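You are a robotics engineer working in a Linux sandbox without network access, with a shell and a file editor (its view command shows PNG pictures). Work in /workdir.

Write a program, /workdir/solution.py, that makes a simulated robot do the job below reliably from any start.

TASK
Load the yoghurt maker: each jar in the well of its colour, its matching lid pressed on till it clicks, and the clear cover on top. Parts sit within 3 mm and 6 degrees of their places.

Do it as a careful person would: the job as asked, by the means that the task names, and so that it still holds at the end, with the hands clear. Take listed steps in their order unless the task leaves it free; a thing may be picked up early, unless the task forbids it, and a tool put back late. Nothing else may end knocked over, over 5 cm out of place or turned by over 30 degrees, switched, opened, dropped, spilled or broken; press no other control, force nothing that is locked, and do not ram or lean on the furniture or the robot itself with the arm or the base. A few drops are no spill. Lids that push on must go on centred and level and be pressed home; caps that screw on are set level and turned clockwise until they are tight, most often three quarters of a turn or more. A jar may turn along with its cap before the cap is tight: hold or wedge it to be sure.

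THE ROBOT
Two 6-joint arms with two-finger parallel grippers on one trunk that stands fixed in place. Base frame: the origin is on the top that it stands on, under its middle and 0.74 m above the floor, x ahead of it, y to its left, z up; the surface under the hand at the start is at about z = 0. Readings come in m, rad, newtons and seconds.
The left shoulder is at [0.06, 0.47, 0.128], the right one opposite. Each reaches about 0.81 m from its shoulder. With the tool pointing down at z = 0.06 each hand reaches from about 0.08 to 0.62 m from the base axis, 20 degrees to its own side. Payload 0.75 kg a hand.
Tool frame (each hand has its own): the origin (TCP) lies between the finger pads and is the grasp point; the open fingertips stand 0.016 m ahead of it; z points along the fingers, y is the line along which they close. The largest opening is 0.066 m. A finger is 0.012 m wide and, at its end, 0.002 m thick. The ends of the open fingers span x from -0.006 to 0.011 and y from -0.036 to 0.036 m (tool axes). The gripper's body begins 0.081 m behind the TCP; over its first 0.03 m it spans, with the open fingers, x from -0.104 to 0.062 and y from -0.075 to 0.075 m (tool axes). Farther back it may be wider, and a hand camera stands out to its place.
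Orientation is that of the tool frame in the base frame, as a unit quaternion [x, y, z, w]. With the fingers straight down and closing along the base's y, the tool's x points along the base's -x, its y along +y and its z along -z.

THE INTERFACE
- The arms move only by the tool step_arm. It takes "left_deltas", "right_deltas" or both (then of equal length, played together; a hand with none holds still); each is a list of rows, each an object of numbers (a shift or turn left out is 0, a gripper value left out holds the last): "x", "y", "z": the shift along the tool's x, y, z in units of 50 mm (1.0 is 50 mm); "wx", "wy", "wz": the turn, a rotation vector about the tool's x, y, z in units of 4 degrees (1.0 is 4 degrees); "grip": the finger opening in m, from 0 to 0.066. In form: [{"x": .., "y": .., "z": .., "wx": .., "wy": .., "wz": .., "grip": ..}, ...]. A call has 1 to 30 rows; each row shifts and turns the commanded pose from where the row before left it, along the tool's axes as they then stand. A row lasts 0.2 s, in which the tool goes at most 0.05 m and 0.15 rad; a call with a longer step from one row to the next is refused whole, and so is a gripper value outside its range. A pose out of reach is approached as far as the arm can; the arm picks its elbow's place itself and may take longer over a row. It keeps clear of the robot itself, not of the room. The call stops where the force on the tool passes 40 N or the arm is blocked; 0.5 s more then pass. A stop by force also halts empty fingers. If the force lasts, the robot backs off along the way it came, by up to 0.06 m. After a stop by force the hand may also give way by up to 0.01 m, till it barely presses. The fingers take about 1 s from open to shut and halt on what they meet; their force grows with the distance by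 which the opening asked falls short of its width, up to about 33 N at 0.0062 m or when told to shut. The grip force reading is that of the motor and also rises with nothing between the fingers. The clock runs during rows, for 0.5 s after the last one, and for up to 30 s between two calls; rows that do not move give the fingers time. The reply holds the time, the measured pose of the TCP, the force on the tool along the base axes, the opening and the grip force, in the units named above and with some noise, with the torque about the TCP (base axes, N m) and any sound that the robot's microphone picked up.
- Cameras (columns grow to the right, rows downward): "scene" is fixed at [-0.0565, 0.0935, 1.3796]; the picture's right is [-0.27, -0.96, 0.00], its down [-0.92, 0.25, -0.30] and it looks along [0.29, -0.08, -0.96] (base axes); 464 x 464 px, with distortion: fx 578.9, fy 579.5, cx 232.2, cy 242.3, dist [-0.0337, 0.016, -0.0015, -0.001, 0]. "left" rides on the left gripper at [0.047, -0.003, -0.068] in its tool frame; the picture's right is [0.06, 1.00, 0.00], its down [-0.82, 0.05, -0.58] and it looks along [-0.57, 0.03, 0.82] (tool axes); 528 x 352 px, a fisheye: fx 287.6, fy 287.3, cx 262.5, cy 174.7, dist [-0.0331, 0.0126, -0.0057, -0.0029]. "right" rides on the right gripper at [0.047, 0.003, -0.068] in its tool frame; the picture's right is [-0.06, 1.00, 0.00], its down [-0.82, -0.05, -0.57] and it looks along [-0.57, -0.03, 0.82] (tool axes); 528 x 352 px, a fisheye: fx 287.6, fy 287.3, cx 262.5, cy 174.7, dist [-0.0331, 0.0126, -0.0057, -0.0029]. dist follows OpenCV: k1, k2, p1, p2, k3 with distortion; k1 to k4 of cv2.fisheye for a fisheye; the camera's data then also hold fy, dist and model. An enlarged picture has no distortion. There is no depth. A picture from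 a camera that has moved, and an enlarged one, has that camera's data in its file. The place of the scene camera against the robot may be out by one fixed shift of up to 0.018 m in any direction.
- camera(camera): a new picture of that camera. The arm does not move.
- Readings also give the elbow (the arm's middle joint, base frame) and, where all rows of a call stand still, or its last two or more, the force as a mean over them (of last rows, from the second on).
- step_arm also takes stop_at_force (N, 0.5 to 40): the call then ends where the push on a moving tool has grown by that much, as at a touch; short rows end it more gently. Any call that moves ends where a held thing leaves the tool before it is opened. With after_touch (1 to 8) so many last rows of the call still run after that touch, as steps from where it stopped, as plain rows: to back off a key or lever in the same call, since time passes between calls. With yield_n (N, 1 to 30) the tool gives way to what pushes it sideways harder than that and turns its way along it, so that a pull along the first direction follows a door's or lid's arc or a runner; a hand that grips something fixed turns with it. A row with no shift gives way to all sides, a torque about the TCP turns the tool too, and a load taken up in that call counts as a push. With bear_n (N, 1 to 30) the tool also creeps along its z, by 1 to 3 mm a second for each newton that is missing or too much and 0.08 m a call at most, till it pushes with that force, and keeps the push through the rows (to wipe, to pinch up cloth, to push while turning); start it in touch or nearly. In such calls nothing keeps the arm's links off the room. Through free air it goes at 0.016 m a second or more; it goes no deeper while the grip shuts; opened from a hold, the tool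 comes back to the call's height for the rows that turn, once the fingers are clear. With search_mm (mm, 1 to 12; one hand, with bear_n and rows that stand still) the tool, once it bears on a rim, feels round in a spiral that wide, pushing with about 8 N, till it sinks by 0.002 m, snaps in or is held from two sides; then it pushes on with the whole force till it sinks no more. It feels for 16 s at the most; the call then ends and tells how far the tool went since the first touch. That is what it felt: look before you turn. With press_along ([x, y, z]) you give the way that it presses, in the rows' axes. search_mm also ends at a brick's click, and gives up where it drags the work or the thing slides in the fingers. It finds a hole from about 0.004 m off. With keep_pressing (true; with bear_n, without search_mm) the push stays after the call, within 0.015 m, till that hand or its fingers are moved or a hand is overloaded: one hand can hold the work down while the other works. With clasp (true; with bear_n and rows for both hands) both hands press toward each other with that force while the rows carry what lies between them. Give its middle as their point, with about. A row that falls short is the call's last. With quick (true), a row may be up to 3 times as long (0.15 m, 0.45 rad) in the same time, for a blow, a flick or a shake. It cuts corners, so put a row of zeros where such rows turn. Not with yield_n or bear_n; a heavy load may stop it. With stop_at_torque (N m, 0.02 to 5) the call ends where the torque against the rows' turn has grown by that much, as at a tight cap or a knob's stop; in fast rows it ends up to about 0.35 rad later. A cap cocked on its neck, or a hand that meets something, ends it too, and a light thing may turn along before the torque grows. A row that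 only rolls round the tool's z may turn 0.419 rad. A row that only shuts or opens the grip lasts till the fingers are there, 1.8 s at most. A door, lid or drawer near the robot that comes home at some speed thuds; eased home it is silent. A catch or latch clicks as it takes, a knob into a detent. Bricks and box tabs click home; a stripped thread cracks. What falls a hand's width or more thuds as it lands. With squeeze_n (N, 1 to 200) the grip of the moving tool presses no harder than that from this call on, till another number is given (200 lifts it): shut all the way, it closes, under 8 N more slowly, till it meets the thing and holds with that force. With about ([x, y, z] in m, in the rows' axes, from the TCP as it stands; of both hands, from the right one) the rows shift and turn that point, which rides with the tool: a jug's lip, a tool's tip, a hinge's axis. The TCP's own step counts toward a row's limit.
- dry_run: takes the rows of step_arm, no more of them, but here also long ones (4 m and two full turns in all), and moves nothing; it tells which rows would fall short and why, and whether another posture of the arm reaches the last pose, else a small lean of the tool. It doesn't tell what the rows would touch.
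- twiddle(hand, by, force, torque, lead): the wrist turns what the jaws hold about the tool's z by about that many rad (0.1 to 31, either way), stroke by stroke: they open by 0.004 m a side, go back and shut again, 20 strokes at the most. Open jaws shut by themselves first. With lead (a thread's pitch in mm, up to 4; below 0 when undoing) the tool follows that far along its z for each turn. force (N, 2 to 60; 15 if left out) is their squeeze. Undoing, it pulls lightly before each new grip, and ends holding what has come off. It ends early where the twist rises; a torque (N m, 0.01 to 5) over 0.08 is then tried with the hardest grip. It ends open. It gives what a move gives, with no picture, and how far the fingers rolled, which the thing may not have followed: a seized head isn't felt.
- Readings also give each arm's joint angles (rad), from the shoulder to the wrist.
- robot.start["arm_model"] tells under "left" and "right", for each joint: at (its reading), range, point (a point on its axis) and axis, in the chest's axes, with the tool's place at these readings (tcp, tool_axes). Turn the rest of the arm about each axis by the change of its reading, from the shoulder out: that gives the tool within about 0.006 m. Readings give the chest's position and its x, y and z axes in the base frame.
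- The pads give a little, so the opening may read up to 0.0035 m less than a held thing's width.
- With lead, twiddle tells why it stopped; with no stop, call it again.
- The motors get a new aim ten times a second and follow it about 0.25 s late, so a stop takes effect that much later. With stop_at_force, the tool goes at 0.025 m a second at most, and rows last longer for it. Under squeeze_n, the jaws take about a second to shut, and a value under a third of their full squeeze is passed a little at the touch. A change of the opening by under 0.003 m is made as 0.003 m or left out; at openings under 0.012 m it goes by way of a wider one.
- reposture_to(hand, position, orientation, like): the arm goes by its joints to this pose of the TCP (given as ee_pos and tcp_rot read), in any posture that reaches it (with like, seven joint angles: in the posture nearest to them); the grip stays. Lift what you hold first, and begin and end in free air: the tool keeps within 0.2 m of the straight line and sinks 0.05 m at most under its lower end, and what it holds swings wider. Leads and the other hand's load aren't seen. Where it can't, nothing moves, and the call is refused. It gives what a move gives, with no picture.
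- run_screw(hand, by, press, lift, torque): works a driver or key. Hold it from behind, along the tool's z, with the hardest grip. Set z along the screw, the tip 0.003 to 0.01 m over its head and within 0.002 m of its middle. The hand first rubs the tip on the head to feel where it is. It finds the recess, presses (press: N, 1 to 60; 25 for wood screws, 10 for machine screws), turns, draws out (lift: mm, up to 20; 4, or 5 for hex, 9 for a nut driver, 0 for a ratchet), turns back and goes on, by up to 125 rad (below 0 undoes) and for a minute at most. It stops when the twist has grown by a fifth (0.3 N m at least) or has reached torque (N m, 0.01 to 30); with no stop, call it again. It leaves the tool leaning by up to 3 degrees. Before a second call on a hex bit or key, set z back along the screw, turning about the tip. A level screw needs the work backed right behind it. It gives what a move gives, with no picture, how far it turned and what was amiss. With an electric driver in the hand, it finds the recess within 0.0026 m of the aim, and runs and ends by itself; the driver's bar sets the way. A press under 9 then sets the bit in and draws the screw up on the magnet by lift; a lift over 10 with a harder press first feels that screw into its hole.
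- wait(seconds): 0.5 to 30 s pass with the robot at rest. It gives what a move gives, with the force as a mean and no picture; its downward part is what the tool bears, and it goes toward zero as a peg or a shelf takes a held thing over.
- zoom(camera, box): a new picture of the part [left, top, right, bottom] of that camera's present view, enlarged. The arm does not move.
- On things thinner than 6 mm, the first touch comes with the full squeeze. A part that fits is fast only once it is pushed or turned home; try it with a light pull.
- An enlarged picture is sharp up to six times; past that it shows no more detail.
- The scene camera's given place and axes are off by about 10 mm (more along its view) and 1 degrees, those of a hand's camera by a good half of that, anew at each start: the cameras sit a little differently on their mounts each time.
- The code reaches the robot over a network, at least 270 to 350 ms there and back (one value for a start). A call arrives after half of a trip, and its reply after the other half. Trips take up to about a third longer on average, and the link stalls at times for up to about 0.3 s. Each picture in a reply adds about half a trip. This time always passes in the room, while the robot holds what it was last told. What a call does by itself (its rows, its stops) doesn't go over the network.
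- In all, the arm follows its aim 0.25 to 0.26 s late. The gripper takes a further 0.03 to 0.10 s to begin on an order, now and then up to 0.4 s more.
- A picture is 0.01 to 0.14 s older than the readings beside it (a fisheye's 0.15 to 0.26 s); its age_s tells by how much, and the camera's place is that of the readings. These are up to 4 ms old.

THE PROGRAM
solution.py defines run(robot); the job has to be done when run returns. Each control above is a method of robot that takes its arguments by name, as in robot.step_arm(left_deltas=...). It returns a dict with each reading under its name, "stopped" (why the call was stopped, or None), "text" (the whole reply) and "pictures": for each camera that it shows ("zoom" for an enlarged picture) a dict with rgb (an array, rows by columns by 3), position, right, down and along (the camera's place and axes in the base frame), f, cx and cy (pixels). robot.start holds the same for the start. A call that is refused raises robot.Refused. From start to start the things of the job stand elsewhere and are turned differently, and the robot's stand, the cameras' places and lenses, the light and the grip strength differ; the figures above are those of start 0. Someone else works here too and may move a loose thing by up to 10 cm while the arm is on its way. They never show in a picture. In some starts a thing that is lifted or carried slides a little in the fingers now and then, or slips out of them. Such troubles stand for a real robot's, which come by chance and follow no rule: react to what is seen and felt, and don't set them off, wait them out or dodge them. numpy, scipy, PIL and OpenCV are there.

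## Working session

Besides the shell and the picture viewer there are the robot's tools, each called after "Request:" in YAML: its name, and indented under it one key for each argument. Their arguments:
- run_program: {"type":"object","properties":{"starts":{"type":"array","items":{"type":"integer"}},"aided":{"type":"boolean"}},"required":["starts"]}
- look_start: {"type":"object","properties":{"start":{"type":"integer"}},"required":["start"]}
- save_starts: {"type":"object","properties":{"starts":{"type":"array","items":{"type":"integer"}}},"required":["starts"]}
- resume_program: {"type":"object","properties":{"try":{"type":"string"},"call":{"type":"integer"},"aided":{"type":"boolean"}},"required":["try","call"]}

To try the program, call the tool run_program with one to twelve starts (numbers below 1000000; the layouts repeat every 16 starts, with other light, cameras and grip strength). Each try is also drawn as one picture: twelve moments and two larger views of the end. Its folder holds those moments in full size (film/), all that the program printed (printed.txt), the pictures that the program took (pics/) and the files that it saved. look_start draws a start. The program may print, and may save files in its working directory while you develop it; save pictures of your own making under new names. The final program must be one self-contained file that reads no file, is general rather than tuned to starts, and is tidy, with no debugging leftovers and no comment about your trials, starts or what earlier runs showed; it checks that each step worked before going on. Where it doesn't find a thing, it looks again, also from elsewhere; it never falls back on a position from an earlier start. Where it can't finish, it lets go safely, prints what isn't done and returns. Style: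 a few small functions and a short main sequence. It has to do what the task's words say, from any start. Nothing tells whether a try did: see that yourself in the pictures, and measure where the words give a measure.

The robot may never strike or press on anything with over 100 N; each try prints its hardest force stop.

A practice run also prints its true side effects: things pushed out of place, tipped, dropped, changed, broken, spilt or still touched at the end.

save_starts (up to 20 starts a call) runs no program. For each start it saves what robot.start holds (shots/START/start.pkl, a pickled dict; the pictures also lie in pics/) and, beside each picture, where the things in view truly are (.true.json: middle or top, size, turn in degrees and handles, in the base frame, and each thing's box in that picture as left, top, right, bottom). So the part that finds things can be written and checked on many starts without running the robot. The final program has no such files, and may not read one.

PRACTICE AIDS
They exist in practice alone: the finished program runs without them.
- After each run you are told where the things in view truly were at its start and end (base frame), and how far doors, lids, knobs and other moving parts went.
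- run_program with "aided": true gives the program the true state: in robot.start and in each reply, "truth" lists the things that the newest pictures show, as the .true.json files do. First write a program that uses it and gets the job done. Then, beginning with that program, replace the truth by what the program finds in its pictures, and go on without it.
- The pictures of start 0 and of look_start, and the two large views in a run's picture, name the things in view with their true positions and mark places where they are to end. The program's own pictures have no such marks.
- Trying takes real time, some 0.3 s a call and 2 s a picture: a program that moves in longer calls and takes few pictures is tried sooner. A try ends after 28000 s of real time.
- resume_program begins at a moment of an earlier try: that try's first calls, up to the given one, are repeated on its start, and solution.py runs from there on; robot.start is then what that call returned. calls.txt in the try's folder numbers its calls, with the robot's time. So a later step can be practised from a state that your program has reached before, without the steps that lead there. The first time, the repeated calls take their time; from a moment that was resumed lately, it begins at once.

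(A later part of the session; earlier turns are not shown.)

```bash
cd /workdir; wc -l solution.py; cat solution.py
```

```text
1103 solution.py
"""Loads the yoghurt maker: the jars into their wells, the lids onto the jars, the cover on top.

Things are found by fitting their outlines to the hand cameras' pictures, and every approach is
steered by what the hand's own camera sees. Lengths are in mm, angles in degrees, poses are 4 x 4.
"""
import re
from collections import namedtuple
from contextlib import suppress

import cv2
import numpy as np
from scipy.optimize import least_squares
from scipy.spatial.transform import Rotation

COLOURS = ("blue", "red", "green", "yellow")
MAKER, COVER, BOARD, LEAFLET = ("maker", None), ("cover", None), ("board", None), ("leaflet", None)
PARTS = [(kind, colour) for kind in ("jar", "lid") for colour in COLOURS] + [COVER]
WELL_CIRCLE, WELL_ANGLE = 56, dict(blue=135, red=45, green=-45, yellow=-135)
DECK, WELL_FLOOR, LID_SEAT, OPEN = 42, 14, 76, 66
Body = namedtuple("Body", "radius height")
BODY = dict(jar=Body(25, 72), lid=Body(26, 16), cover=Body(92, 82), knob=Body(14, 22), maker=Body(100, 50))
UP = np.array([0.0, 0.0, 1.0])


# ---------------------------------------------------------------- poses

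def shift(x=0.0, y=0.0, z=0.0):
    pose = np.eye(4)
    pose[:3, 3] = x, y, z
    return pose


def turn(x=0.0, y=0.0, z=0.0):
    pose = np.eye(4)
    pose[:3, :3] = Rotation.from_rotvec([x, y, z], degrees=True).as_matrix()
    return pose


def carry(pose, points):
    """The points as the pose, or each of a stack of poses, moves them."""
    return points @ np.swapaxes(pose[..., :3, :3], -1, -2) + pose[..., None, :3, 3]


def nudged(pose, step):
    """The pose shifted by step[:3] and turned about its own origin by step[3:], in base axes."""
    return shift(*(pose[:3, 3] + step[:3])) @ turn(*step[3:]) @ shift(*-pose[:3, 3]) @ pose


def gap(a, b):
    """The step that nudges pose a onto pose b."""
    spin = Rotation.from_matrix(b[:3, :3] @ a[:3, :3].T).as_rotvec(degrees=True)
    return np.r_[b[:3, 3] - a[:3, 3], spin]


def swing(a, b):
    """The shortest turn from direction a to direction b, as a rotation vector."""
    axis = np.cross(a, b)
    return axis / (norm(axis) + 1e-9) * np.degrees(np.arctan2(norm(axis), a @ b))


def lean(pose):
    """The angle of a pose's z axis from the vertical."""
    return norm(swing(UP, pose[:3, 2]))


def norm(v):
    return np.linalg.norm(v, axis=-1)


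def polar(radius, angle):
    angle = np.radians(angle)
    return np.stack([radius * np.cos(angle), radius * np.sin(angle), 0 * angle], -1)


def bearing(v):
    return np.degrees(np.arctan2(v[..., 1], v[..., 0]))


def wrap(angle):
    return (angle + 180) % 360 - 180


def onto(pose, target):
    """The pose, brought to the target's place and axis without a roll about that axis."""
    return nudged(pose, np.r_[target[:3, 3] - pose[:3, 3], swing(pose[:3, 2], target[:3, 2])])


def spread(pose, places):
    """Copies of a pose, shifted by each of the places."""
    poses = np.tile(pose, (len(places), 1, 1))
    poses[:, :3, 3] += places
    return poses


def lattice(*axes):
    return np.stack(np.meshgrid(*axes, indexing="ij"), -1).reshape(-1, len(axes))


# ---------------------------------------------------------------- outlines
# An outline is a list of strokes. A stroke has the tint that lies on its left, and a function that gives its points,
# in the thing's frame, for a stack of eye places (nan where it doesn't show). A crisp stroke takes any sharp edge.

Stroke = namedtuple("Stroke", "tint points crisp", defaults=[False])
TINT_FLOOR = dict(red=0.2, green=0.05, blue=0.05, yellow=0.2, grey=-0.6)
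TINT_HINT = dict(red=0.3, green=0.18, blue=0.22, yellow=0.3, cool=-0.3)


def tint(name, rgb):
    """How much pixels show a tint, whatever the light's strength."""
    r, g, b = np.moveaxis(np.log(rgb + 12), -1, 0)
    if name == "red":
        return r - g - 0.6 * np.maximum(g - b, 0)
    if name == "green":
        return g - np.maximum(r - 0.1, b + 0.1)
    if name == "blue":
        return b - np.maximum(r, g)
    if name == "yellow":
        return g - b - np.maximum(1.4 * (r - g), 5 * (g - r) + 0.3)
    if name == "dark":
        return -(r + g + b) / 4
    if name == "cool":
        return b - r
    if name == "pale":
        return np.where((r - b > 0.25) & (abs(g - r + 0.3) < 0.25), 3 * (g - r), np.nan)
    return -(np.maximum(np.maximum(r, g), b) - np.minimum(np.minimum(r, g), b))


def line(a, b, count=12):
    return lambda eye: np.linspace(a, b, count) + 0 * eye[:, None]


def disc(radius, z, centre=(0, 0, 0), count=40):
    """A circle that is seen from above."""
    ring = polar(radius, np.linspace(0, 360, count, endpoint=False)) + centre + z * UP
    return lambda eye: ring + np.where(eye[:, 2] - z > 0.3 * norm(eye), 0, np.nan)[:, None, None]


def wall(radius, start, end, count=12, least=-1):
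    """A line on the side of a cylinder, its ends (across, z) with across from -1 to 1 as seen.

    It doesn't count where the eye grazes the side at less than least (a sine)."""
    across, z = np.linspace(start, end, count).T

    def points(eye):
        out = norm(eye[:, :2])
        half = np.degrees(np.arccos(np.minimum(1, radius / (out + 1e-9))))
        seen = np.where(out - radius > least * norm(eye - z.mean() * UP), 0, np.nan)
        return polar(radius, bearing(eye)[:, None] + half[:, None] * across) + (z + seen[:, None])[..., None] * UP
    return points


def rear(radius, z, count=60):
    """The far part of a cylinder's top edge, where it is the silhouette."""
    def points(eye):
        half = np.degrees(np.arccos(np.minimum(1, radius / (norm(eye[:, :2]) + 1e-9))))
        return polar(radius, bearing(eye)[:, None] + np.linspace(half, 360 - half, count, axis=1)) + z * UP
    return points


def jar_outline(colour):
    """The yoghurt's surface, the label, and the yoghurt's sides and foot."""
    corners = [(-1, 28), (1, 28), (1, 54), (-1, 54), (-1, 28)]
    label = [Stroke(colour, wall(25.2, a, b, 16 if a[1] == b[1] else 6, 0.06)) for a, b in zip(corners, corners[1:])]
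    brim = wall(20.3, (0.9, 68), (-0.9, 68), 14, 0.3)
    yoghurt = [wall(22.7, (-0.9, 4.5), (0.9, 4.5), 16, 0.1),
               wall(22.7, (-1, 26), (-1, 5), 6, 0.4), wall(22.7, (1, 5), (1, 26), 6, 0.4),
               lambda eye: brim(eye) + np.where(eye[:, 2] - 68 < 0.1 * norm(eye), 0, np.nan)[:, None, None]]
    return [Stroke("grey", disc(20.3, 68), True)] + label + [Stroke("grey", points) for points in yoghurt]


def lid_outline(colour):
    return [Stroke(colour, disc(25.1, 16, count=60), True), Stroke(colour, wall(26, (-0.85, 0), (0.85, 0), 24))]


def maker_outline(radius, z):
    """The rim, and a coloured circle at each well: the ring on the deck, or the lid's top."""
    circles = [Stroke(c, disc(radius, z, polar(WELL_CIRCLE, WELL_ANGLE[c]))) for c in COLOURS]
    return circles + [Stroke("grey", disc(100, 50, count=100))]


def cover_outline():
    """The knob, and the silhouette of the clear part."""
    return [Stroke("dark", disc(12.1, 82), True), Stroke("dark", rear(14, 80, 24)),
            Stroke("dark", wall(14, (-0.9, 60), (0.9, 60))),
            Stroke("cool", rear(86, 60.5)), Stroke("cool", wall(92, (-1, 0), (1, 0), 20))]


def sheet_outline(name, corners):
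    return [Stroke(name, line(a, b, 20)) for a, b in zip(corners, corners[1:])]


FINGER_EDGE = np.array([(16.7, 48.3, -20.6), (9, 34.3, 16), (9, 33, 16), (-1.1, 33, 16),
                        (-11.3, 35.3, -17.6), (-20.8, 37.6, -47.3)])
FINGER_ROOT = np.array([(28, 58, -35), (28, 78, -35), (30, 85, -60), (-35, 38, -66)])


def finger(points, side, width):
    """Points of the open finger on the tool's +y side, for either finger at any opening."""
    return ((points + (0, (width - OPEN) / 2, 0)) * (1, side, 1))[::-side]


def finger_outline(width):
    edges = [finger(FINGER_EDGE, side, width) for side in (-1, 1)]
    return [Stroke("dark", line(b, a)) for e in edges for a, b in zip(e, e[1:]) if norm(a - b) > 5]


OUTLINE = {("jar", c): jar_outline(c) for c in COLOURS} | {("lid", c): lid_outline(c) for c in COLOURS} | {
    MAKER: maker_outline(33, DECK),
    COVER: cover_outline(),
    BOARD: sheet_outline("pale", [(125 * x, 125 * y, 10) for x, y in ((1, 1), (-1, 1), (-1, -1), (1, -1), (1, 1))]),
    LEAFLET: sheet_outline("grey", [(67, 210, 132), (0, 210, 0), (0, -210, 0), (67, -210, 132)]),
}
LOADED_MAKER = maker_outline(25.5, LID_SEAT + 16)


# ---------------------------------------------------------------- pictures
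# A fit's support is the share of its outline that lies on edges; its quality also counts the tints.

Fit = namedtuple("Fit", "pose support quality")


class View:
    """One picture of a hand camera, with the camera's pose."""

    def __init__(self, picture, eye):
        self.eye = eye
        self.focal = np.array([picture["f"], picture["fy"]])
        self.centre = np.array([picture["cx"], picture["cy"]])
        self.dist = picture["dist"]
        self.rgb = cv2.GaussianBlur(picture["rgb"].astype(np.float32), (0, 0), 0.7)
        self.grid = np.stack(np.meshgrid(*map(np.arange, self.rgb.shape[1::-1])), -1)
        self.rgb[norm(self.grid - self.centre) > 285] = np.nan

    def _bend(self, angle):
        return 1 + sum(k * angle ** (2 * i + 2) for i, k in enumerate(self.dist))

    def pixels(self, points):
        p = (points - self.eye[:3, 3]) @ self.eye[:3, :3]
        off = norm(p[..., :2]) + 1e-9
        angle = np.minimum(np.arctan2(off, p[..., 2]), 1.4)
        return p[..., :2] * (angle * self._bend(angle) / off)[..., None] * self.focal + self.centre

    def ground(self, pixels, z):
        """Where the pixels' rays meet the level z."""
        p = (pixels - self.centre) / self.focal
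        off = angle = norm(p) + 1e-9
        for _ in range(4):
            angle = off / self._bend(angle)
        rays = np.c_[p * (np.sin(angle) / off)[:, None], np.cos(angle)] @ self.eye[:3, :3].T
        return self.eye[:3, 3] + rays * ((z - self.eye[2, 3]) / np.minimum(rays[:, 2], -0.05))[:, None]

    def colours(self, pixels):
        flat = np.nan_to_num(pixels, nan=-9).astype(np.float32).reshape(len(pixels), -1, 2)
        return np.concatenate([cv2.remap(self.rgb, flat[i:i + 30000], None, cv2.INTER_LINEAR, borderValue=(np.nan,) * 3)
                               for i in range(0, len(flat), 30000)])

    def hide(self, points, margin=4):
        """Blanks the part of the picture that a convex thing with these points takes up."""
        mask = np.zeros(self.rgb.shape[:2], np.uint8)
        hull = cv2.convexHull(self.pixels(points).round().astype(np.int32))
        cv2.fillConvexPoly(mask, hull, 1)
        cv2.polylines(mask, [hull], True, 1, 2 * margin)
        self.rgb[mask > 0] = np.nan

    def trace(self, stroke, poses):
        """A stroke's points, pixels, outward normals and pixel spacing, for a stack of poses."""
        points = stroke.points(carry(np.linalg.inv(poses), self.eye[None, :3, 3])[:, 0])
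        pixels = self.pixels(carry(poses, points))
        along = np.gradient(pixels, axis=1)
        length = norm(along) + 1e-9
        return points, pixels, along[..., ::-1] * (-1, 1) / length[..., None], length

    def contrast(self, outline, poses, width):
        """For each pose, how well the tints just inside and outside its outline agree with it."""
        agree, seen = {}, {}
        for stroke in outline:
            _, pixels, normal, length = self.trace(stroke, poses)
            inside, outside = (tint(stroke.tint, self.colours(pixels + s * width * normal)) for s in (-1, 1))
            fall = inside - np.maximum(outside, TINT_FLOOR.get(stroke.tint, -9))
            weight, group = np.minimum(length, 3), stroke.tint in COLOURS
            agree[group] = agree.get(group, 0) + np.nansum(np.clip(fall / 0.25, -0.5, 1) * weight, 1)
            seen[group] = seen.get(group, 10) + np.nansum(np.where(np.isnan(fall), 0.4, 1) * weight, 1)
        return np.prod([np.maximum(agree[g] / seen[g], 0.01) for g in agree], 0) ** (1 / len(agree))

    def edges(self, stroke, pose, reach):
        """Looks across a stroke for its edge: points, edge pixels, normals, and strengths."""
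        points, pixels, normal, length = (a[0] for a in self.trace(stroke, pose[None]))
        steps = np.arange(-reach - 4.5, reach + 4.6, 0.5)
        across = pixels[:, None] + normal[:, None] * steps[:, None]
        rgb = np.mean([self.colours(across + k * normal[:, None, ::-1] * (-1, 1)) for k in (-1, 0, 1)], 0)
        value = np.log(rgb + 12) if stroke.crisp else tint(stroke.tint, rgb)
        fall = value[:, :-6] - value[:, 6:]
        fall = np.nan_to_num(norm(fall) if stroke.crisp else fall)
        fall = fall[:, 6:-6] - np.maximum(0, np.minimum(fall[:, :-12], fall[:, 12:]))
        if stroke.crisp:
            fall[np.cumsum(np.minimum(0, np.diff(fall, prepend=0)) * (fall > 0.1), 1) < -0.04] = 0
        best = (fall * np.exp(-0.5 * (steps[9:-9] / reach) ** 2)).argmax(1)
        rows = np.arange(len(best))
        near = rgb[rows[:, None], best[:, None] + np.arange(5, 14)]
        jump = near[:, 0] - near[:, -1]
        share = ((near - near[:, -1:]) * jump[:, None]).sum(2) / ((jump ** 2).sum(1)[:, None] + 1e-6)
        offset = steps[best + 5] + 0.5 * (np.clip(share, 0, 1).sum(1) - 0.5)
        hidden = np.isnan(rgb[:, abs(steps) < 2.6]).any((1, 2))
        strength = np.where(hidden, np.nan, fall[rows, best])
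        return points, pixels + normal * offset[:, None], normal, strength, np.minimum(length / 3, 1)

    def fit(self, outline, guess, slack, reaches=(7, 5, 3, 2)):
        """Draws a pose onto the edges near its outline; slack is the trust in the guess (mm, deg)."""
        pose, slack = guess, np.repeat(slack, 3)
        for reach in reaches:
            found = zip(*(self.edges(stroke, pose, reach) for stroke in outline))
            points, target, normal, strength, weight = map(np.concatenate, found)
            good = (strength > 0.08) & np.isfinite(target[:, 0])

            def misses(poses):
                return ((self.pixels(carry(poses, points[good])) - target[good]) * normal[good]).sum(-1)
            for scatter in (reach, reach / 2, reach / 4):
                miss = misses(pose)
                slope = (misses(np.array([nudged(pose, 0.01 * e) for e in np.eye(6)])) - miss) / 0.01
                pull = slope * weight[good] / (1 + (miss / scatter) ** 2) ** 2
                stiffness = pull @ slope.T + np.diag(slack ** -2.0)
                pose = nudged(pose, np.linalg.solve(stiffness, gap(pose, guess) / slack ** 2 - pull @ miss))
        support = weight[good][abs(misses(pose)) < 1].sum() / (weight[np.isfinite(strength)].sum() + 3)
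        return Fit(pose, support, support * self.contrast(outline, pose[None], 2)[0])

    def best(self, outline, poses, width, slack):
        """The best of the fits that start from the few most likely of many poses."""
        fits, score = [], self.contrast(outline, poses, width)
        marks = carry(poses, np.array([(30, 0, 0), (0, 0, 60)]))
        for _ in range(4):
            likely = score.argmax()
< truncated lines 333-752 >
... """The pose in which a part is to end."""
    kind, colour = key
    if kind == "cover":
        return maker @ shift(z=DECK)
    return maker @ shift(*polar(WELL_CIRCLE, WELL_ANGLE[colour])) @ shift(z=WELL_FLOOR if kind == "jar" else LID_SEAT)


def loaded_before(maker, key):
    """The parts that go in before this one, at their seats."""
    return {other: seat(maker, other) for other in PARTS[:PARTS.index(key)]}


def plan(hands, scene, key):
    """The next move of a part: to its seat, or else to a spot from where it gets there."""
    if key not in scene or MAKER not in scene:
        raise Trouble(f"the {title(key if MAKER in scene else MAKER)} is nowhere to be seen")
    kind, others = key[0], {k: pose for k, pose in scene.items() if k != key} | loaded_before(scene[MAKER], key)
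    goal = squared(seat(scene[MAKER], key))
    inward = None if kind == "cover" else bearing(scene[MAKER][:3, 3] - goal[:3, 3])
    below = [MAKER] + [part for part in PARTS if key[1] in (None, part[1])]
    loose = {k: pose for k, pose in others.items() if k not in below}
    here, rolls = grasp_costs(hands, kind, squared(scene[key]), loose if in_maker(scene[key][:3, 3], scene) else others)
    there, goal_rolls = grasp_costs(hands, kind, goal, loose, SEAT_TILTS[kind], inward)
    there += ((TILTS - SEAT_TILTS[kind][0]) / 2) ** 2
    options = [(here + there, goal, goal_rolls, True)]
    if kind != "cover" and (here + there).min() > 100:
        spots, rooms = free_spots(hands, others)
        tilts = TILTS[(here.min(0) < 1000) | (abs(TILTS) <= 15)]
        for spot, room in zip(spots, rooms):
            costs, spot_rolls = grasp_costs(hands, kind, spot, others, tilts)
            later = min((costs + there).min(), 400) + 100
            options.append((here + costs + later + beyond(-room, -100, -50), spot, spot_rolls, False))
    if kind == "jar" and min(option[0].min() for option in options) > 1000:
        spot = max(zip(rooms, spots), key=lambda pair: pair[0])[1]
        for yaw in range(0, 360, 45):
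            lying = spot @ shift(z=25) @ turn(z=yaw) @ turn(y=90) @ shift(z=-36)
            costs, spot_rolls = grasp_costs(hands, kind, lying, others)
            standing = grasp_costs(hands, kind, spot, others)[0]
            options.append((here + costs + (costs + standing).min() / 2 + 200, lying, spot_rolls, False))
    costs, target, target_rolls, final = min(options, key=lambda option: option[0].min())
    h, t = np.unravel_index(costs.argmin(), costs.shape)
    if costs.min() > 1000:
        raise Trouble(f"no safe way to take the {title(key)}")
    return Move(hands[h], TILTS[t], rolls[h, t], target, target_rolls[h, t], final)


def plan_aside(hands, scene, hand):
    """A move that takes the part in the hand to the best free spot."""
    at = hands.index(hand), list(TILTS).index(hand.tilt)
    others = {k: pose for k, pose in scene.items() if k != hand.load}
    options = []
    for spot, room in zip(*free_spots(hands, others)):
        costs, rolls = grasp_costs(hands, hand.load[0], spot, others, [hand.tilt])
        options.append((costs[at] + beyond(-room, -100, -50), Move(hand, hand.tilt, 0, spot, rolls[at], False)))
    return min(options, key=lambda option: option[0])[1]


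# ---------------------------------------------------------------- looking around

STATIONS = ([(380, 250, 0, 15), (310, 250, 0, 10), (210, 250, 0, 5), (100, 250, 0, 0)],
            [(200, 400, -40, 0), (330, 400, -40, 10), (330, 130, 20, 10), (170, 140, 20, 0)])


def survey(hands, wanted, scene, thorough):
    """Looks over the table, from more places if need be, and enters what it finds in the scene."""
    shots = []
    for stations in STATIONS:
        for hand in hands:
            for x, y, yaw, tilt in stations:
                hand.travel(pointing((x, y * hand.out, 300), yaw * hand.out, tilt))
                shots.append((hand, hand.picture()))
                hand.calibrate(shots[-1][1])
            hand.park()
        views = [hand.view(picture) for hand, picture in shots]
        found = reconcile(views, sightings(views, wanted, thorough))
        if not thorough and all(key in found for key in wanted):
            break
    for key, pose in found.items():
        scene[key] = pose if key[0] == "jar" and lean(pose) > 20 else onto(pose, shift(*pose[:3, 3]))


def sight(view, key, guess, span, slack):
    """The pose of a thing that should be near the guess."""
    fit = track(view, OUTLINE[key], guess, span, slack)
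    support, quality = dict(jar=(0.35, 0), maker=(0.4, 0.05)).get(key[0], (0.45, 0.1))
    if fit.support < support or fit.quality < quality:
        fit = search(view, key, lambda places: norm(places - guess[:3, 3]) < 130)
        if fit.quality < SURE[key[0]]:
            raise Trouble(f"the {title(key)} is not where it was")
    return fit.pose


# ---------------------------------------------------------------- taking and setting down

def close_in(hand, scene, key, grip):
    """Brings the open fingers round a part in stages, looking after each. False if the part has moved."""
    for back in (45, 18, 0):
        for _ in range(3):
            last = scene[key]
            hand.move(last @ grip @ shift(z=-back))
            scene[key] = onto(last, sight(hand.look(), key, last, 9, (5, 2)))
            if norm(gap(last, scene[key])[:3]) > 15:
                hand.move(hand.pose @ shift(z=back - 80))
                return False
            off = (np.linalg.inv(hand.pose) @ scene[key] @ grip)[:3, 3] - back * UP
            if norm(off * (1, 1, 0.8)) < 2.5 + back / 12:
                break
    return True


def take(move, scene, key):
    """Goes to a part and grips it. False if it lies otherwise than planned, or the arm can't get at it that way."""
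    hand, grip = move.hand, grasp(key[0], move.tilt)
    planned = squared(scene[key]) @ turn(z=move.roll)
    hand.travel(planned @ grip @ shift(25, 0, -90))
    scene[key] = onto(planned, sight(hand.look(), key, planned, 30, (15, 15)))
    if norm(middle(key[0], scene[key]) - middle(key[0], planned)) > 30 or norm(gap(scene[key], planned)[3:]) > 13:
        return False
    if not hand.reaches(scene[key] @ grip):
        hand.shunned.append(scene[key] @ grip)
        return False
    if not close_in(hand, scene, key, grip):
        return False
    hand.hold = np.linalg.inv(hand.pose) @ scene[key]
    hand.grip(0)
    if not hand.has(key[0]):
        raise hand.failure(f"the {title(key)} is not in the grip")
    hand.load, hand.tilt, hand.clicked = key, move.tilt, False
    see_load(hand, afresh=True)
    return True


def see_load(hand, afresh=False):
    """Looks, measures how the part sits in the fingers if it has slid, and blanks it out of the view."""
    view, outline = hand.look(), OUTLINE[hand.load]
    held = hand.pose @ hand.hold
    known = 0 if afresh else view.fit(outline, held, (0.1, 0.1), (2,)).support
    fit = track(view, outline, held, 9, (4, 6))
    if fit.support > max(0.5, known + 0.08):
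        hand.hold = np.linalg.inv(hand.pose) @ onto(held, fit.pose)
    hide_part(view, hand.load[0], hand.pose @ hand.hold)
    return view


def hide_part(view, kind, pose):
    view.hide(hull("knob", pose @ shift(z=60), 1) if kind == "cover" else hull(kind, pose, 1))


def steer(hand, target):
    """The tool pose that brings the part in the hand to a target."""
    return onto(hand.pose @ hand.hold, target) @ np.linalg.inv(hand.hold)


def bring(move):
    """Carries the part in the hand to above its target."""
    hand = move.hand
    tool = move.target @ turn(z=move.target_roll) @ np.linalg.inv(hand.hold)
    hand.travel(raised(tool, np.r_[HAND_POINTS, hull(hand.load[0], hand.hold)]))


def bear(hand, force, seconds):
    """Sinks straight down till it presses with that force."""
    hand.play([{}] * int(seconds * 5), bear_n=force, press_along=[float(v) for v in -hand.pose[2, :3]])


def let_go(hand):
    hand.load = None
    hand.grip(min(OPEN, hand.width + 13))
    hand.move(hand.pose @ shift(z=-50))
    hand.grip(OPEN)


def set_down(move, scene):
    hand = move.hand
    bring(move)
    see_load(hand)
    hand.move(shift(z=20) @ steer(hand, move.target), 20)
    bear(hand, 3, 2.6)
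    scene[hand.load] = hand.pose @ hand.hold
    let_go(hand)


# ---------------------------------------------------------------- seating
# Heights of a part over its seat: where it meets the seat's rim, and under which it counts as home.

ENTRY = dict(jar=26, lid=9, cover=8)
HOME = dict(jar=12, lid=9, cover=2.2)
COVER_HAZE = 50


def see_maker(view, scene, key):
    """Measures where the maker stands while a part is brought to it."""
    if key == COVER:
        view.rgb = np.maximum(view.rgb - COVER_HAZE, 0)
        maker, support, _ = track(view, LOADED_MAKER, scene[MAKER], 36, (10, 4))
    else:
        maker = sight(view, MAKER, scene[MAKER], 36, (10, 4))
    for (kind, _), pose in loaded_before(maker, key).items():
        hide_part(view, kind, pose)
    fit = view.fit(OUTLINE[MAKER], maker, (5, 3), (4, 3, 2))
    if (support < 0.3) if key == COVER else (fit.support < 0.65):
        raise Trouble("the maker is not where it was")
    return fit.pose


def over_seat(hand, scene):
    """Looks, and tells the pose of the part in the hand relative to its seat."""
    scene[MAKER] = see_maker(see_load(hand), scene, hand.load)
    return np.linalg.inv(seat(scene[MAKER], hand.load)) @ hand.pose @ hand.hold


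def lower(hand, scene, height, pace):
    """Brings the part level to a height over its seat; the maker's axis shows the true vertical."""
    step = gap(hand.pose, steer(hand, seat(scene[MAKER], hand.load) @ shift(z=height)))
    step[:3] = turn(*swing(scene[MAKER][:3, 2], UP))[:3, :3] @ step[:3]
    goal = nudged(hand.pose, step)
    hand.move(goal, pace)
    return goal


def line_up(hand, scene, height):
    """Lowers the part in stages, looking at it and its seat, till it is centred and level at a height."""
    for look in range(12):
        place = over_seat(hand, scene)
        above, aside = max(0, place[2, 3] - height), norm(place[:2, 3])
        if aside < 1.1 + look / 8 and lean(place) < 1.5 + look / 8 and above < 3:
            return
        lower(hand, scene, height + (above if aside > 8 else max(0, above - 15) / 3), 12)
    raise hand.failure(f"the {title(hand.load)} does not line up")


def enter(hand, scene):
    """Starts the part into its seat with a light push; if it catches on the rim, lifts it and aims anew."""
    kind = hand.load[0]
    for _ in range(5):
        line_up(hand, scene, ENTRY[kind] + 4.5)
        goal = lower(hand, scene, ENTRY[kind] - 8, 3)
        place = over_seat(hand, scene)
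        square = kind == "lid" and norm(place[:2, 3]) < 1.5 and lean(place) < 3
        if square or hand.clicked or place[2, 3] < ENTRY[kind] - 4:
            return
        hand.move(shift(*gap(goal, hand.pose)[:3] + 3 * UP) @ hand.pose)
    raise hand.failure(f"the {title(hand.load)} does not go in")


def settle(hand, scene):
    """Lowers a jar or the cover till its seat bears it."""
    for force in (4, 5, 6, 7):
        lower(hand, scene, 2, 4)
        bear(hand, force, 1.4)
        if over_seat(hand, scene)[2, 3] < HOME[hand.load[0]]:
            return
    raise hand.failure(f"the {title(hand.load)} does not go home")


def press(hand, force):
    """Pushes straight down till the force has grown by that much, and eases off."""
    start, rows = hand.pose, int(0.8 * force)
    reply = hand.play([as_row(start, shift(z=-4) @ start)] * rows, stop_at_force=force)
    if not reply["stopped"]:
        hand.move(shift(z=hand.pose[2, 3] - start[2, 3] + 4 * rows) @ hand.pose)


def press_with_fingertips(hand, lid, force):
    """Presses on the middle of a lid that lies on its jar."""
    hand.grip(0)
    top = lid[:3, 3] + BODY["lid"].height * UP
    for height in (30, 4):
        hand.move(pointing(top + height * UP, heading(hand.pose), hand.tilt) @ shift(*-TIP))
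    press(hand, force)
    let_go(hand)


def is_seated(hand, scene, key):
    """Looks whether a part that was let go has stayed in its seat."""
    view = hand.look()
    fit = track(view, OUTLINE[key], seat(scene[MAKER], key), 12, (5, 2))
    if fit.support < 0.2:
        raise Trouble(f"the {title(key)} does not show at its seat")
    hide_part(view, key[0], fit.pose)
    scene[MAKER], scene[key] = see_maker(view, scene, key), fit.pose
    place = np.linalg.inv(seat(scene[MAKER], key)) @ fit.pose
    return fit.support < 0.5 or norm(place[:2, 3]) < 10 and place[2, 3] < HOME[key[0]] + 1


def snap_on(hand, scene):
    """Presses the lid in the hand till it clicks: first in the grip, then harder with the fingertips."""
    key, hand.load = hand.load, None
    scene[key] = seat(scene[MAKER], key)
    if not hand.clicked:
        press(hand, 20)
    let_go(hand)
    for force in (25, 33):
        if not hand.clicked and is_seated(hand, scene, key):
            press_with_fingertips(hand, scene[key], force)
    return hand.clicked


def seat_part(move, scene):
    """Puts the part in the hand into its seat, lets go, and tells whether it sits."""
    hand, key = move.hand, move.hand.load
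    bring(move)
    enter(hand, scene)
    if key[0] == "lid":
        return snap_on(hand, scene)
    settle(hand, scene)
    let_go(hand)
    return is_seated(hand, scene, key)


# ---------------------------------------------------------------- the job

def install(hands, scene, key):
    """Gets a part into its seat, by way of free spots where it has to be stood up or handed over."""
    for _ in range(8):
        move = plan(hands, scene, key)
        hands[1 - hands.index(move.hand)].park()
        if not take(move, scene, key):
            continue
        if not move.final:
            set_down(move, scene)
        elif seat_part(move, scene):
            return
    raise Trouble(f"the {title(key)} does not get into its seat")


def empty_hands(hands, scene):
    """Leaves the hands open and clear, with what they still hold set down on a free spot."""
    for hand in hands:
        if hand.load:
            set_down(plan_aside(hands, scene, hand), scene)
        elif hand.width < OPEN - 3 or hand.pose[2, 3] < 200:
            let_go(hand)
        hand.park()


def run(robot):
    hands, scene = [Hand(robot, side) for side in ("left", "right")], {}
    todo, setbacks = list(PARTS), 0
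    while todo and setbacks < 5:
        try:
            empty_hands(hands, scene)
            survey(hands, todo + [MAKER, BOARD, LEAFLET], scene, thorough=setbacks > 1)
            while todo:
                install(hands, scene, todo[0])
                todo, setbacks = todo[1:], 0
        except (Trouble, robot.Refused) as trouble:
            print("Setback:", trouble)
            setbacks += 1
    for _ in range(2):
        with suppress(Trouble, robot.Refused):
            empty_hands(hands, scene)
    print("Not done: " + ", ".join(map(title, todo)) if todo else "The yoghurt maker is loaded.")
```

```bash
cd /workdir; sed -n 330,755p solution.py
```

```text
        for _ in range(4):
            likely = score.argmax()
            fits.append(self.fit(outline, poses[likely], slack))
            score[norm(marks - marks[likely]).max(1) < 8] = 0
        return max(fits, key=lambda fit: fit.quality)


def camera_pose(picture):
    pose = shift(*1000 * np.array(picture["position"]))
    pose[:3, :3] = Rotation.from_matrix(np.array([picture[k] for k in ("right", "down", "along")]).T).as_matrix()
    return pose


def tool_pose(reading, side):
    pose = shift(*1000 * np.array(reading[side + "_ee_pos"]))
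    pose[:3, :3] = Rotation.from_quat(reading[side + "_tcp_rot"]).as_matrix()
    return pose


def measure_mount(picture, nominal, width):
    """The camera's pose in the tool frame, from where the fingers show."""
    view, steps = View(picture, nominal), np.arange(-14, 15, 2)
    fit = view.best(finger_outline(width), spread(np.eye(4), lattice(steps, steps, steps)), 4, (6, 0.4))
    return fit._replace(pose=np.linalg.inv(fit.pose) @ nominal)


def snapshot(picture, nominal, mount, width):
    """A view with the fingers blanked out, and the tool's pose at that moment."""
    tool = camera_pose(picture) @ np.linalg.inv(nominal)
    view = View(picture, tool @ mount)
    for side in (-1, 1):
        view.hide(carry(tool, finger(np.r_[FINGER_EDGE, FINGER_ROOT], side, width)), 2)
    view.tool = tool
    return view


def hull(kind, pose, grow=0):
    """Points on the two end circles of a round thing."""
    radius, height = BODY[kind]
    ring = polar(radius + grow, np.arange(0, 360, 15))
    return carry(pose, np.r_[ring, ring + height * UP])


def middle(kind, pose):
    return pose[:3, 3] + pose[:3, 2] * (BODY[kind].height / 2 if kind in BODY else 0)


def guesses(view, key, floor):
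    """Poses that a thing on a floor might have, going by the picture's tints, and their coarseness in pixels."""
    kind, colour = key
    name = colour or dict(maker="red", cover="cool").get(kind)
    if name is None:
        places = view.ground(view.grid[::12, ::12].reshape(-1, 2), 0)
        places = places[norm(places - view.eye[:3, 3]) < 800]
        yaws = range(0, 90, 6) if kind == "board" else range(-12, 13, 6)
        return np.concatenate([spread(turn(z=yaw), places) for yaw in yaws]), 7
    seeds = view.grid[::3, ::3][tint(name, view.rgb[::3, ::3]) > TINT_HINT[name]]
    if kind == "maker":
        seeds = (seeds[:, None] + polar(12, np.arange(0, 360, 90))[:, :2]).reshape(-1, 2)[::7]
        places = view.ground(seeds, DECK) - DECK * UP
        from_ring = shift(*-polar(WELL_CIRCLE, WELL_ANGLE[name]))
        return np.concatenate([spread(turn(z=yaw) @ from_ring, places) for yaw in range(0, 360, 8)]), 4
    if kind != "jar":
        return spread(shift(z=-BODY[kind].height), view.ground(seeds, floor + BODY[kind].height + 4)), 3
    poses = []
    for slant, step, level in ((0, 360, 46), (50, 30, 45), (90, 15, 28)):
        for yaw in range(0, 360, step):
            pose = turn(z=yaw) @ turn(y=slant)
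            facing = view.eye[:3, 3] - view.ground(seeds, floor + level)
            facing -= np.outer(facing @ pose[:3, 2], pose[:3, 2])
            facing *= 25 / norm(facing)[:, None]
            poses.append(spread(pose @ shift(z=-41), view.ground(seeds, floor + level + facing[:, 2]) - facing))
    return np.concatenate(poses), 2.5


def search(view, key, possible, floor=0):
    """The best fit of a thing anywhere in the picture where it can be."""
    poses, width = guesses(view, key, floor)
    poses = poses[possible(poses[:, :3, 3] + poses[:, :3, 2] * 25)]
    if not len(poses):
        return Fit(None, 0, 0)
    return view.best(OUTLINE[key], poses, width, (15, 3 if key[1] is None else 15))


def track(view, outline, guess, span, slack):
    """The best fit of an outline within span of a guessed pose."""
    steps = np.arange(-span, span + 0.1, 3)
    poses = spread(guess, lattice(steps, steps, steps[abs(steps) < 16][::2]))
    near, far = view.fit(outline, guess, slack), view.best(outline, poses, 3.5, slack)
    return far if far.support > near.support + 0.04 else near


# ---------------------------------------------------------------- the scene
# A scene maps each thing's key, (kind, colour), to its pose.

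SURE = dict(leaflet=0.4, maker=0.2, board=0.2, cover=0.3, lid=0.45, jar=0.25)
Sighting = namedtuple("Sighting", "view key pose quality floor")


def in_maker(places, scene):
    return norm(places[..., :2] - (scene[MAKER][:2, 3] if MAKER in scene else np.inf)) < 95


def on_open_table(places, scene):
    """Which places are on the table, and neither behind the leaflet nor in the maker."""
    free = (places[:, 0] < 650) & (abs(places[:, 1]) < 650) & ~in_maker(places, scene)
    if LEAFLET in scene:
        x, y, _ = carry(np.linalg.inv(scene[LEAFLET]), places).T
        free &= (x < 35) | (abs(y) > 210 + x / 2)
    return free


def sightings(views, keys, thorough):
    """Where the views show each of the things; what is found is blanked out for the later ones.

    A thorough search is content with less likeness, and looks onto the maker's deck too."""
    found, scene = [], {}
    for key in sorted(keys, key=lambda key: list(SURE).index(key[0])):
        areas = [(0, on_open_table)] + [(DECK, in_maker)] * (thorough and key in PARTS)
        tries = [(floor, [search(view, key, lambda places: area(places, scene), floor) for view in views])
                 for floor, area in areas]
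        floor, fits = max(tries, key=lambda pair: max(fit.quality for fit in pair[1]))
        best, sure = max(fits, key=lambda fit: fit.quality), SURE[key[0]] * (0.6 if thorough else 1)
        if best.quality < sure:
            continue
        scene[key] = best.pose
        for view, fit in zip(views, fits):
            if fit.quality > 0.7 * sure and norm(fit.pose[:3, 3] - best.pose[:3, 3]) < 75:
                found.append(Sighting(view, key, fit.pose, fit.quality, floor))
                if key[0] == "lid" or key == MAKER and not thorough:
                    view.hide(hull(key[0], fit.pose), 1)
    return found


def reconcile(views, found):
    """The scene that best explains the sightings, given that each view's pose is a little off."""
    solid = [s for s in found if s.key[0] in BODY]
    keys = sorted({s.key for s in solid}, key=str)
    view_of, thing_of = [views.index(s.view) for s in solid], [keys.index(s.key) for s in solid]
    seen = np.array([middle(s.key[0], s.pose) for s in solid]).reshape(-1, 3)
    rays = seen - np.array([s.view.eye[:3, 3] for s in solid]).reshape(-1, 3)
    along = rays / norm(rays)[:, None]
    rise = seen[:, 2] - [hull(s.key[0], s.pose)[:, 2].min() - (s.floor or 5 * bool(s.key[1])) for s in solid]
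    level = [i for i, s in enumerate(solid) if s.key == MAKER]
    slope = np.array([swing(solid[i].pose[:3, 2], UP) for i in level]).reshape(-1, 3)
    trust = np.array([s.quality for s in solid])[:, None]

    def misses(x):
        fix, places = x[:6 * len(views)].reshape(-1, 6), x[6 * len(views):].reshape(-1, 3)
        off = seen + fix[view_of, :3] + np.cross(np.radians(fix[view_of, 3:]), rays) - places[thing_of]
        off -= 0.75 * along * (off * along).sum(1)[:, None]
        return np.r_[(fix / (6, 6, 6, 3, 3, 2)).ravel(), (off * trust).ravel(), (places[thing_of, 2] - rise) / 8,
                     (fix[view_of][level, 3:5] - slope[:, :2]).ravel()]
    start = np.r_[np.zeros(6 * len(views)), seen[[thing_of.index(i) for i in range(len(keys))]].ravel()]
    fixes = least_squares(misses, start, loss="soft_l1").x
    scene = {}
    for s in sorted(found, key=lambda s: s.quality):
        pose = nudged(s.view.eye, fixes[6 * views.index(s.view):][:6]) @ np.linalg.inv(s.view.eye) @ s.pose
        if s.key in keys:
            pose[:3, 3] += fixes[6 * len(views) + 3 * keys.index(s.key):][:3] - middle(s.key[0], pose)
        scene[s.key] = pose
    return scene


# ---------------------------------------------------------------- hands

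class Trouble(Exception):
    """A step did not go as planned."""


PAD, TIP = np.array([3.5, 0, 10]), np.array([3.5, 0, 16])
UPPER_ARM, FOREARM, HAND_LENGTH, TRAVEL_HEIGHT = 306, 300, 200, 112
STICTION = np.array([0.12, 0.75, 0, 0.46, 0.17, 0.17, 0.17])
HAND_POINTS = np.concatenate([
    lattice((-1, 9), (-35, 35), [16]), lattice((-6, 12), (-42, 42), [0]), lattice((-11, 17), (-51, 51), [-20]),
    lattice((-18, 5, 30), (-78, -58, -38, 38, 58, 78), [-38]), lattice((30, 65), (-22, 0, 22), [-60]),
    lattice((-104, -70, -35, 0, 30, 62), (-75, -38, 0, 38, 75), [-81]), lattice((-104, 62), (-75, 0, 75), [-115])])


def heading(pose):
    return bearing(pose[..., :3, 1]) - 90


def pointing(place, yaw, tilt=0):
    """The tool's pose at a place, fingers down, its camera facing yaw, and tilted that way."""
    return shift(*place) @ turn(z=yaw) @ turn(y=180 - tilt)


def raised(poses, points):
    """The poses, lifted as far as it takes for the points to pass over everything on the table."""
    poses = poses.copy()
    poses[..., 2, 3] += np.maximum(0, TRAVEL_HEIGHT - carry(poses, points)[..., 2].min(-1))
    return poses


def blend(a, b, pace, spin=None):
    """Poses from a to b, at most pace apart, turning by spin about the vertical on the way."""
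    spin = wrap(heading(b) - heading(a)) if spin is None else spin
    rest = a[:3, :3].T @ turn(z=-spin)[:3, :3] @ gap(turn(z=spin) @ a, b)[3:]
    way = b[:3, 3] - a[:3, 3]
    count = int(max(norm(way) / pace, (abs(spin) + norm(rest)) / 6)) + 1
    return np.array([nudged(a, s * np.r_[way, 0, 0, spin]) @ turn(*s * rest) for s in np.linspace(0, 1, count + 1)])


def as_row(a, b):
    step = gap(np.eye(4), np.linalg.inv(a) @ b) / (50, 50, 50, 4, 4, 4)
    return dict(zip(("x", "y", "z", "wx", "wy", "wz"), map(float, step)))


def beyond(value, soft, hard):
    """A cost that sets in at soft and is prohibitive past hard."""
    return 50 * np.clip((value - soft) / (hard - soft), 0, 3) ** 2 + 1000 * (value > hard)


def angle_between(a, b):
    return np.degrees(np.arctan2(norm(np.cross(a, b)), (a * b).sum(-1)))


class Hand:
    """One arm with its gripper and camera."""

    def __init__(self, robot, side):
        self.robot, self.side = robot, side
        self.model, self.chest = robot.start["arm_model"][side], 1000 * np.array(robot.start["chest position"])
        self.shoulder = self.chest + 1000 * np.array(self.model["point"][1])
        self.out = np.sign(self.shoulder[1])
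        self.nominal, self.mount = None, Fit(None, -1, 0)
        self.load, self.hold, self.tilt, self.clicked = None, None, 0, False
        self.lag, self.shunned = 0 * STICTION, []
        self.note(robot.start)

    def note(self, reply):
        """Takes in the readings, and works out how the joints move the tool from here."""
        self.pose, self.width = tool_pose(reply, self.side), 1000 * reply[self.side + "_grip_width"]
        link, columns = shift(*self.chest), []
        angles = np.degrees(np.subtract(reply[self.side + "_joint angles"], self.model["at"]))
        for point, axis, angle in zip(1000 * np.array(self.model["point"]), np.array(self.model["axis"]), angles):
            link = link @ shift(*point) @ turn(*angle * axis)
            spin = link[:3, :3] @ axis
            columns.append(np.r_[np.cross(np.radians(spin), self.pose[:3, 3] - link[:3, 3]), spin])
            link = link @ shift(*-point)
        self.jacobian = np.transpose(columns)

    def play(self, rows, **options):
        reply = self.robot.step_arm(**{self.side + "_deltas": rows}, **options)
        self.note(reply)
        self.clicked |= "snap" in str(reply.get("heard"))
        if self.load and not self.has(self.load[0]):
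            lost, self.load = self.load, None
            raise Trouble(f"the {title(lost)} left the hand")
        return reply

    def failure(self, reason):
        """A trouble to raise; later plans shun the pose in which it came about."""
        self.shunned.append(self.pose)
        return Trouble(reason)

    def aversion(self, poses):
        """A cost for each shunned pose that these poses are like."""
        return sum(200 * (norm(poses[:, :3, 3] - pose[:3, 3]) < 60) * (abs(wrap(heading(poses) - heading(pose))) < 25)
                   for pose in self.shunned)

    def reaches(self, goal):
        answer = self.robot.dry_run(**{self.side + "_deltas": [as_row(self.pose, goal)]})["text"]
        short = re.search(r"short by ([\d.]+) m and ([\d.]+) rad", answer)
        return not short or float(short[1]) < 0.005 and float(short[2]) < 0.08

    def has(self, kind):
        return abs(self.width - GRIP_WIDTH[kind]) < 3

    def grip(self, width):
        self.play([{"grip": width / 1000}])

    def joint_step(self, a, b):
        return np.linalg.pinv(self.jacobian) @ gap(a, b)

    def follow(self, poses):
        """Goes through the poses, and keeps count of how far each joint trails its command."""
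        rows = [as_row(a, b) for a, b in zip(poses, poses[1:])] + [{}]
        for first in range(0, len(rows), 30):
            if self.play(rows[first:first + 30])["stopped"]:
                self.lag = 0 * STICTION
                raise self.failure(f"the {self.side} arm met something")
        for a, b in zip(poses, poses[1:]):
            self.lag = np.clip(self.lag + self.joint_step(a, b), -STICTION, STICTION)

    def move(self, goal, pace=12):
        """Goes straight to a pose, leading each joint by what it takes to get it going."""
        need = self.joint_step(self.pose, goal)
        lead = self.jacobian @ np.where(abs(need) > 0.1, np.sign(need) * STICTION - self.lag, 0)
        self.follow([self.pose] + [nudged(pose, lead) for pose in blend(self.pose, goal, pace)[1:]])

    def travel(self, goal):
        """Goes up, across and down to a pose."""
        points = np.r_[HAND_POINTS, hull(self.load[0], self.hold)] if self.load else HAND_POINTS
        for _ in range(2):
            if raised(self.pose, points)[2, 3] > self.pose[2, 3] + 6:
                self.move(raised(self.pose, points), 20)
        spin = wrap(heading(goal) - heading(self.pose))
        spins = spin, spin - 360 * np.sign(spin)
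        ways = [raised(blend(self.pose, raised(goal, points), 35, s), points) for s in spins]
        self.follow([self.pose, *min(ways, key=lambda way: self.strain(way).max() + len(way))[1:]])
        if norm(gap(self.pose, goal)) > 8:
            self.move(goal, 25)

    def park(self):
        home = pointing(self.shoulder + (230, -60 * self.out, 110), 0)
        if norm(gap(self.pose, home)) > 30:
            self.travel(home)

    def strain(self, poses):
        """How near these poses bring the arm to the ends of its reach and of its wrist's joints."""
        wrist = poses[:, :3, 3] - HAND_LENGTH * poses[:, :3, 2] - self.shoulder
        far = norm(wrist)
        bend = np.arccos(np.clip((far ** 2 + FOREARM ** 2 - UPPER_ARM ** 2) / (2 * FOREARM * far), -1, 1))
        slope = np.arcsin(wrist[:, 2] / far) - bend
        forearm = polar(np.cos(slope), bearing(wrist)) + np.sin(slope)[:, None] * UP
        hinge, pitch = np.cross(forearm, poses[:, :3, 2]), angle_between(forearm, poses[:, :3, 2])
        return (beyond(far, 560, 594) + beyond(-far, -230, -170) + beyond(pitch, 105, 120) + beyond(-pitch, -35, -15)
                + beyond(angle_between(hinge, polar(1, bearing(wrist) + 90)), 60, 110)
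                + beyond(angle_between(hinge, poses[:, :3, 1]), 100, 165))

    def picture(self):
        return self.robot.camera(camera=self.side)["pictures"][self.side]

    def calibrate(self, picture):
        """Learns where the camera sits, if the open fingers show better in this picture than before."""
        self.nominal = np.linalg.inv(self.pose) @ camera_pose(picture) if self.nominal is None else self.nominal
        self.mount = max(self.mount, measure_mount(picture, self.nominal, self.width), key=lambda fit: fit.support)

    def view(self, picture):
        return snapshot(picture, self.nominal, self.mount.pose, self.width)

    def look(self):
        view = self.view(self.picture())
        self.pose = view.tool
        return view


# ---------------------------------------------------------------- planning

GRIP_WIDTH = dict(jar=49.5, lid=51, cover=27.5)
GRIP_HEIGHT = dict(jar=50, lid=10.5, cover=69)
TILTS = np.arange(-90, 91, 5)
SEAT_TILTS = dict(jar=(15, 10, 20), lid=(10, 15), cover=(0, 5, -5, 10, 15))
TRUNK, ARM_BASE = Body(55, 900), (Body(115, 80), Body(45, 190))
Move = namedtuple("Move", "hand tilt roll target target_roll final")


def title(key):
    return " ".join(filter(None, key[::-1]))


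def grasp(kind, tilt):
    """The tool's pose in the frame of a part that it holds with that tilt."""
    height = GRIP_HEIGHT[kind] - (abs(tilt) / 10 if kind == "jar" else 0)
    return pointing(height * UP, 0, tilt) @ shift(*-PAD)


def squared(pose):
    """The pose of a round thing, rolled about its axis so that its y axis is level."""
    slant = lean(pose)
    return shift(*pose[:3, 3]) @ turn(z=bearing(pose[:3, 2]) if slant > 1 else 0) @ turn(y=slant)


def clearance(points, scene, hands):
    """The distance of points from the nearest thing in the scene or part of the robot's stand."""
    stand = [(shift(), TRUNK)] + [(shift(*hand.shoulder[:2]), body) for hand in hands for body in ARM_BASE]
    least = np.full(points.shape[:-1], 999.0)
    for pose, body in stand + [(pose, BODY[key[0]]) for key, pose in scene.items() if key[0] in BODY]:
        p = carry(np.linalg.inv(pose), points)
        out, over = norm(p[..., :2]) - body.radius, abs(p[..., 2] - body.height / 2) - body.height / 2
        least = np.minimum(least, np.where(np.minimum(out, over) > 0, np.hypot(out, over), np.maximum(out, over)))
    if LEAFLET in scene:
        x, y, z = np.moveaxis(carry(np.linalg.inv(scene[LEAFLET]), points), -1, 0)
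        least = np.minimum(least, np.maximum(np.maximum(0.45 * z - 0.89 * x, abs(y) - 215), z - 270))
    return least


def grasp_costs(hands, kind, pose, others, tilts=TILTS, facing=None):
    """For each hand and tilt, the cost of holding a part at a pose, and the best roll about its axis."""
    rolls = np.arange(0, 360, 15)
    grasps = np.array([grasp(kind, tilt) for tilt in TILTS])
    tools = np.array([pose @ turn(z=roll) for roll in rolls])[None] @ grasps[:, None]
    worth = (tools[..., 2, 2] < -0.4) & (abs(tools[..., 2, 1]) < 0.55) & np.isin(TILTS, tilts)[:, None]
    tools = tools[worth]
    stages = [tools @ shift(z=-back) for back in (0, 35, 90)]
    points = np.concatenate([carry(stage, HAND_POINTS) for stage in stages], 1)
    cost = beyond(-clearance(points, others, hands).min(1), -35, -6)
    cost += beyond(-points[:, 12:len(HAND_POINTS), 2].min(1), -35, -20)
    cost += (angle_between(tools[:, :3, 2], -UP) / 8) ** 2 + (tools[:, 2, 1] * 12) ** 2
    cost += (25 * np.exp(-((TILTS + 15) / 18) ** 4)[:, None] * (kind != "cover") + 0 * worth)[worth]
    if facing is not None:
        cost += (wrap(heading(tools) - facing) / 25) ** 2
    load = carry(np.linalg.inv(tools), hull(kind, pose))
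    lifted = raised(tools, np.concatenate([HAND_POINTS + 0 * load[:, :1], load], 1))
    table = np.full((len(hands),) + worth.shape, 9999.0)
    for row, hand in zip(table, hands):
        strain = np.max([hand.strain(p) for p in (tools, lifted, raised(stages[2], HAND_POINTS))], 0)
        row[worth] = cost + strain + hand.aversion(tools)
    return table.min(2), rolls[table.argmin(2)]


def free_spots(hands, others, count=14):
    """Level places, those that both hands reach first, and the room around each."""
    places = lattice(np.arange(90, 500, 15), np.arange(-360, 420, 15), [20.0])
    room = np.minimum(clearance(places, others, hands), 110)
    if BOARD in others:
        edge = abs(carry(np.linalg.inv(others[BOARD]), places)[:, :2]).max(1) - 125
        room = np.minimum(room, 2 * abs(edge) - 30)
    score = room - 0.5 * np.maximum(0, np.max([norm(places - hand.shoulder) for hand in hands], 0) - 560)
    chosen = []
    for i in np.argsort(-score):
        if room[i] > 55 and len(chosen) < count and (norm(places[chosen] - places[i]) > 55).all():
            chosen.append(i)
    if not chosen:
        raise Trouble("the table has no free spot")
    return [shift(*place[:2]) for place in places[chosen]], room[chosen]


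def seat(maker, key):
    """The pose in which a part is to end."""
    kind, colour = key
    if kind == "cover":
        return maker @ shift(z=DECK)
    return maker @ shift(*polar(WELL_CIRCLE, WELL_ANGLE[colour])) @ shift(z=WELL_FLOOR if kind == "jar" else LID_SEAT)
```

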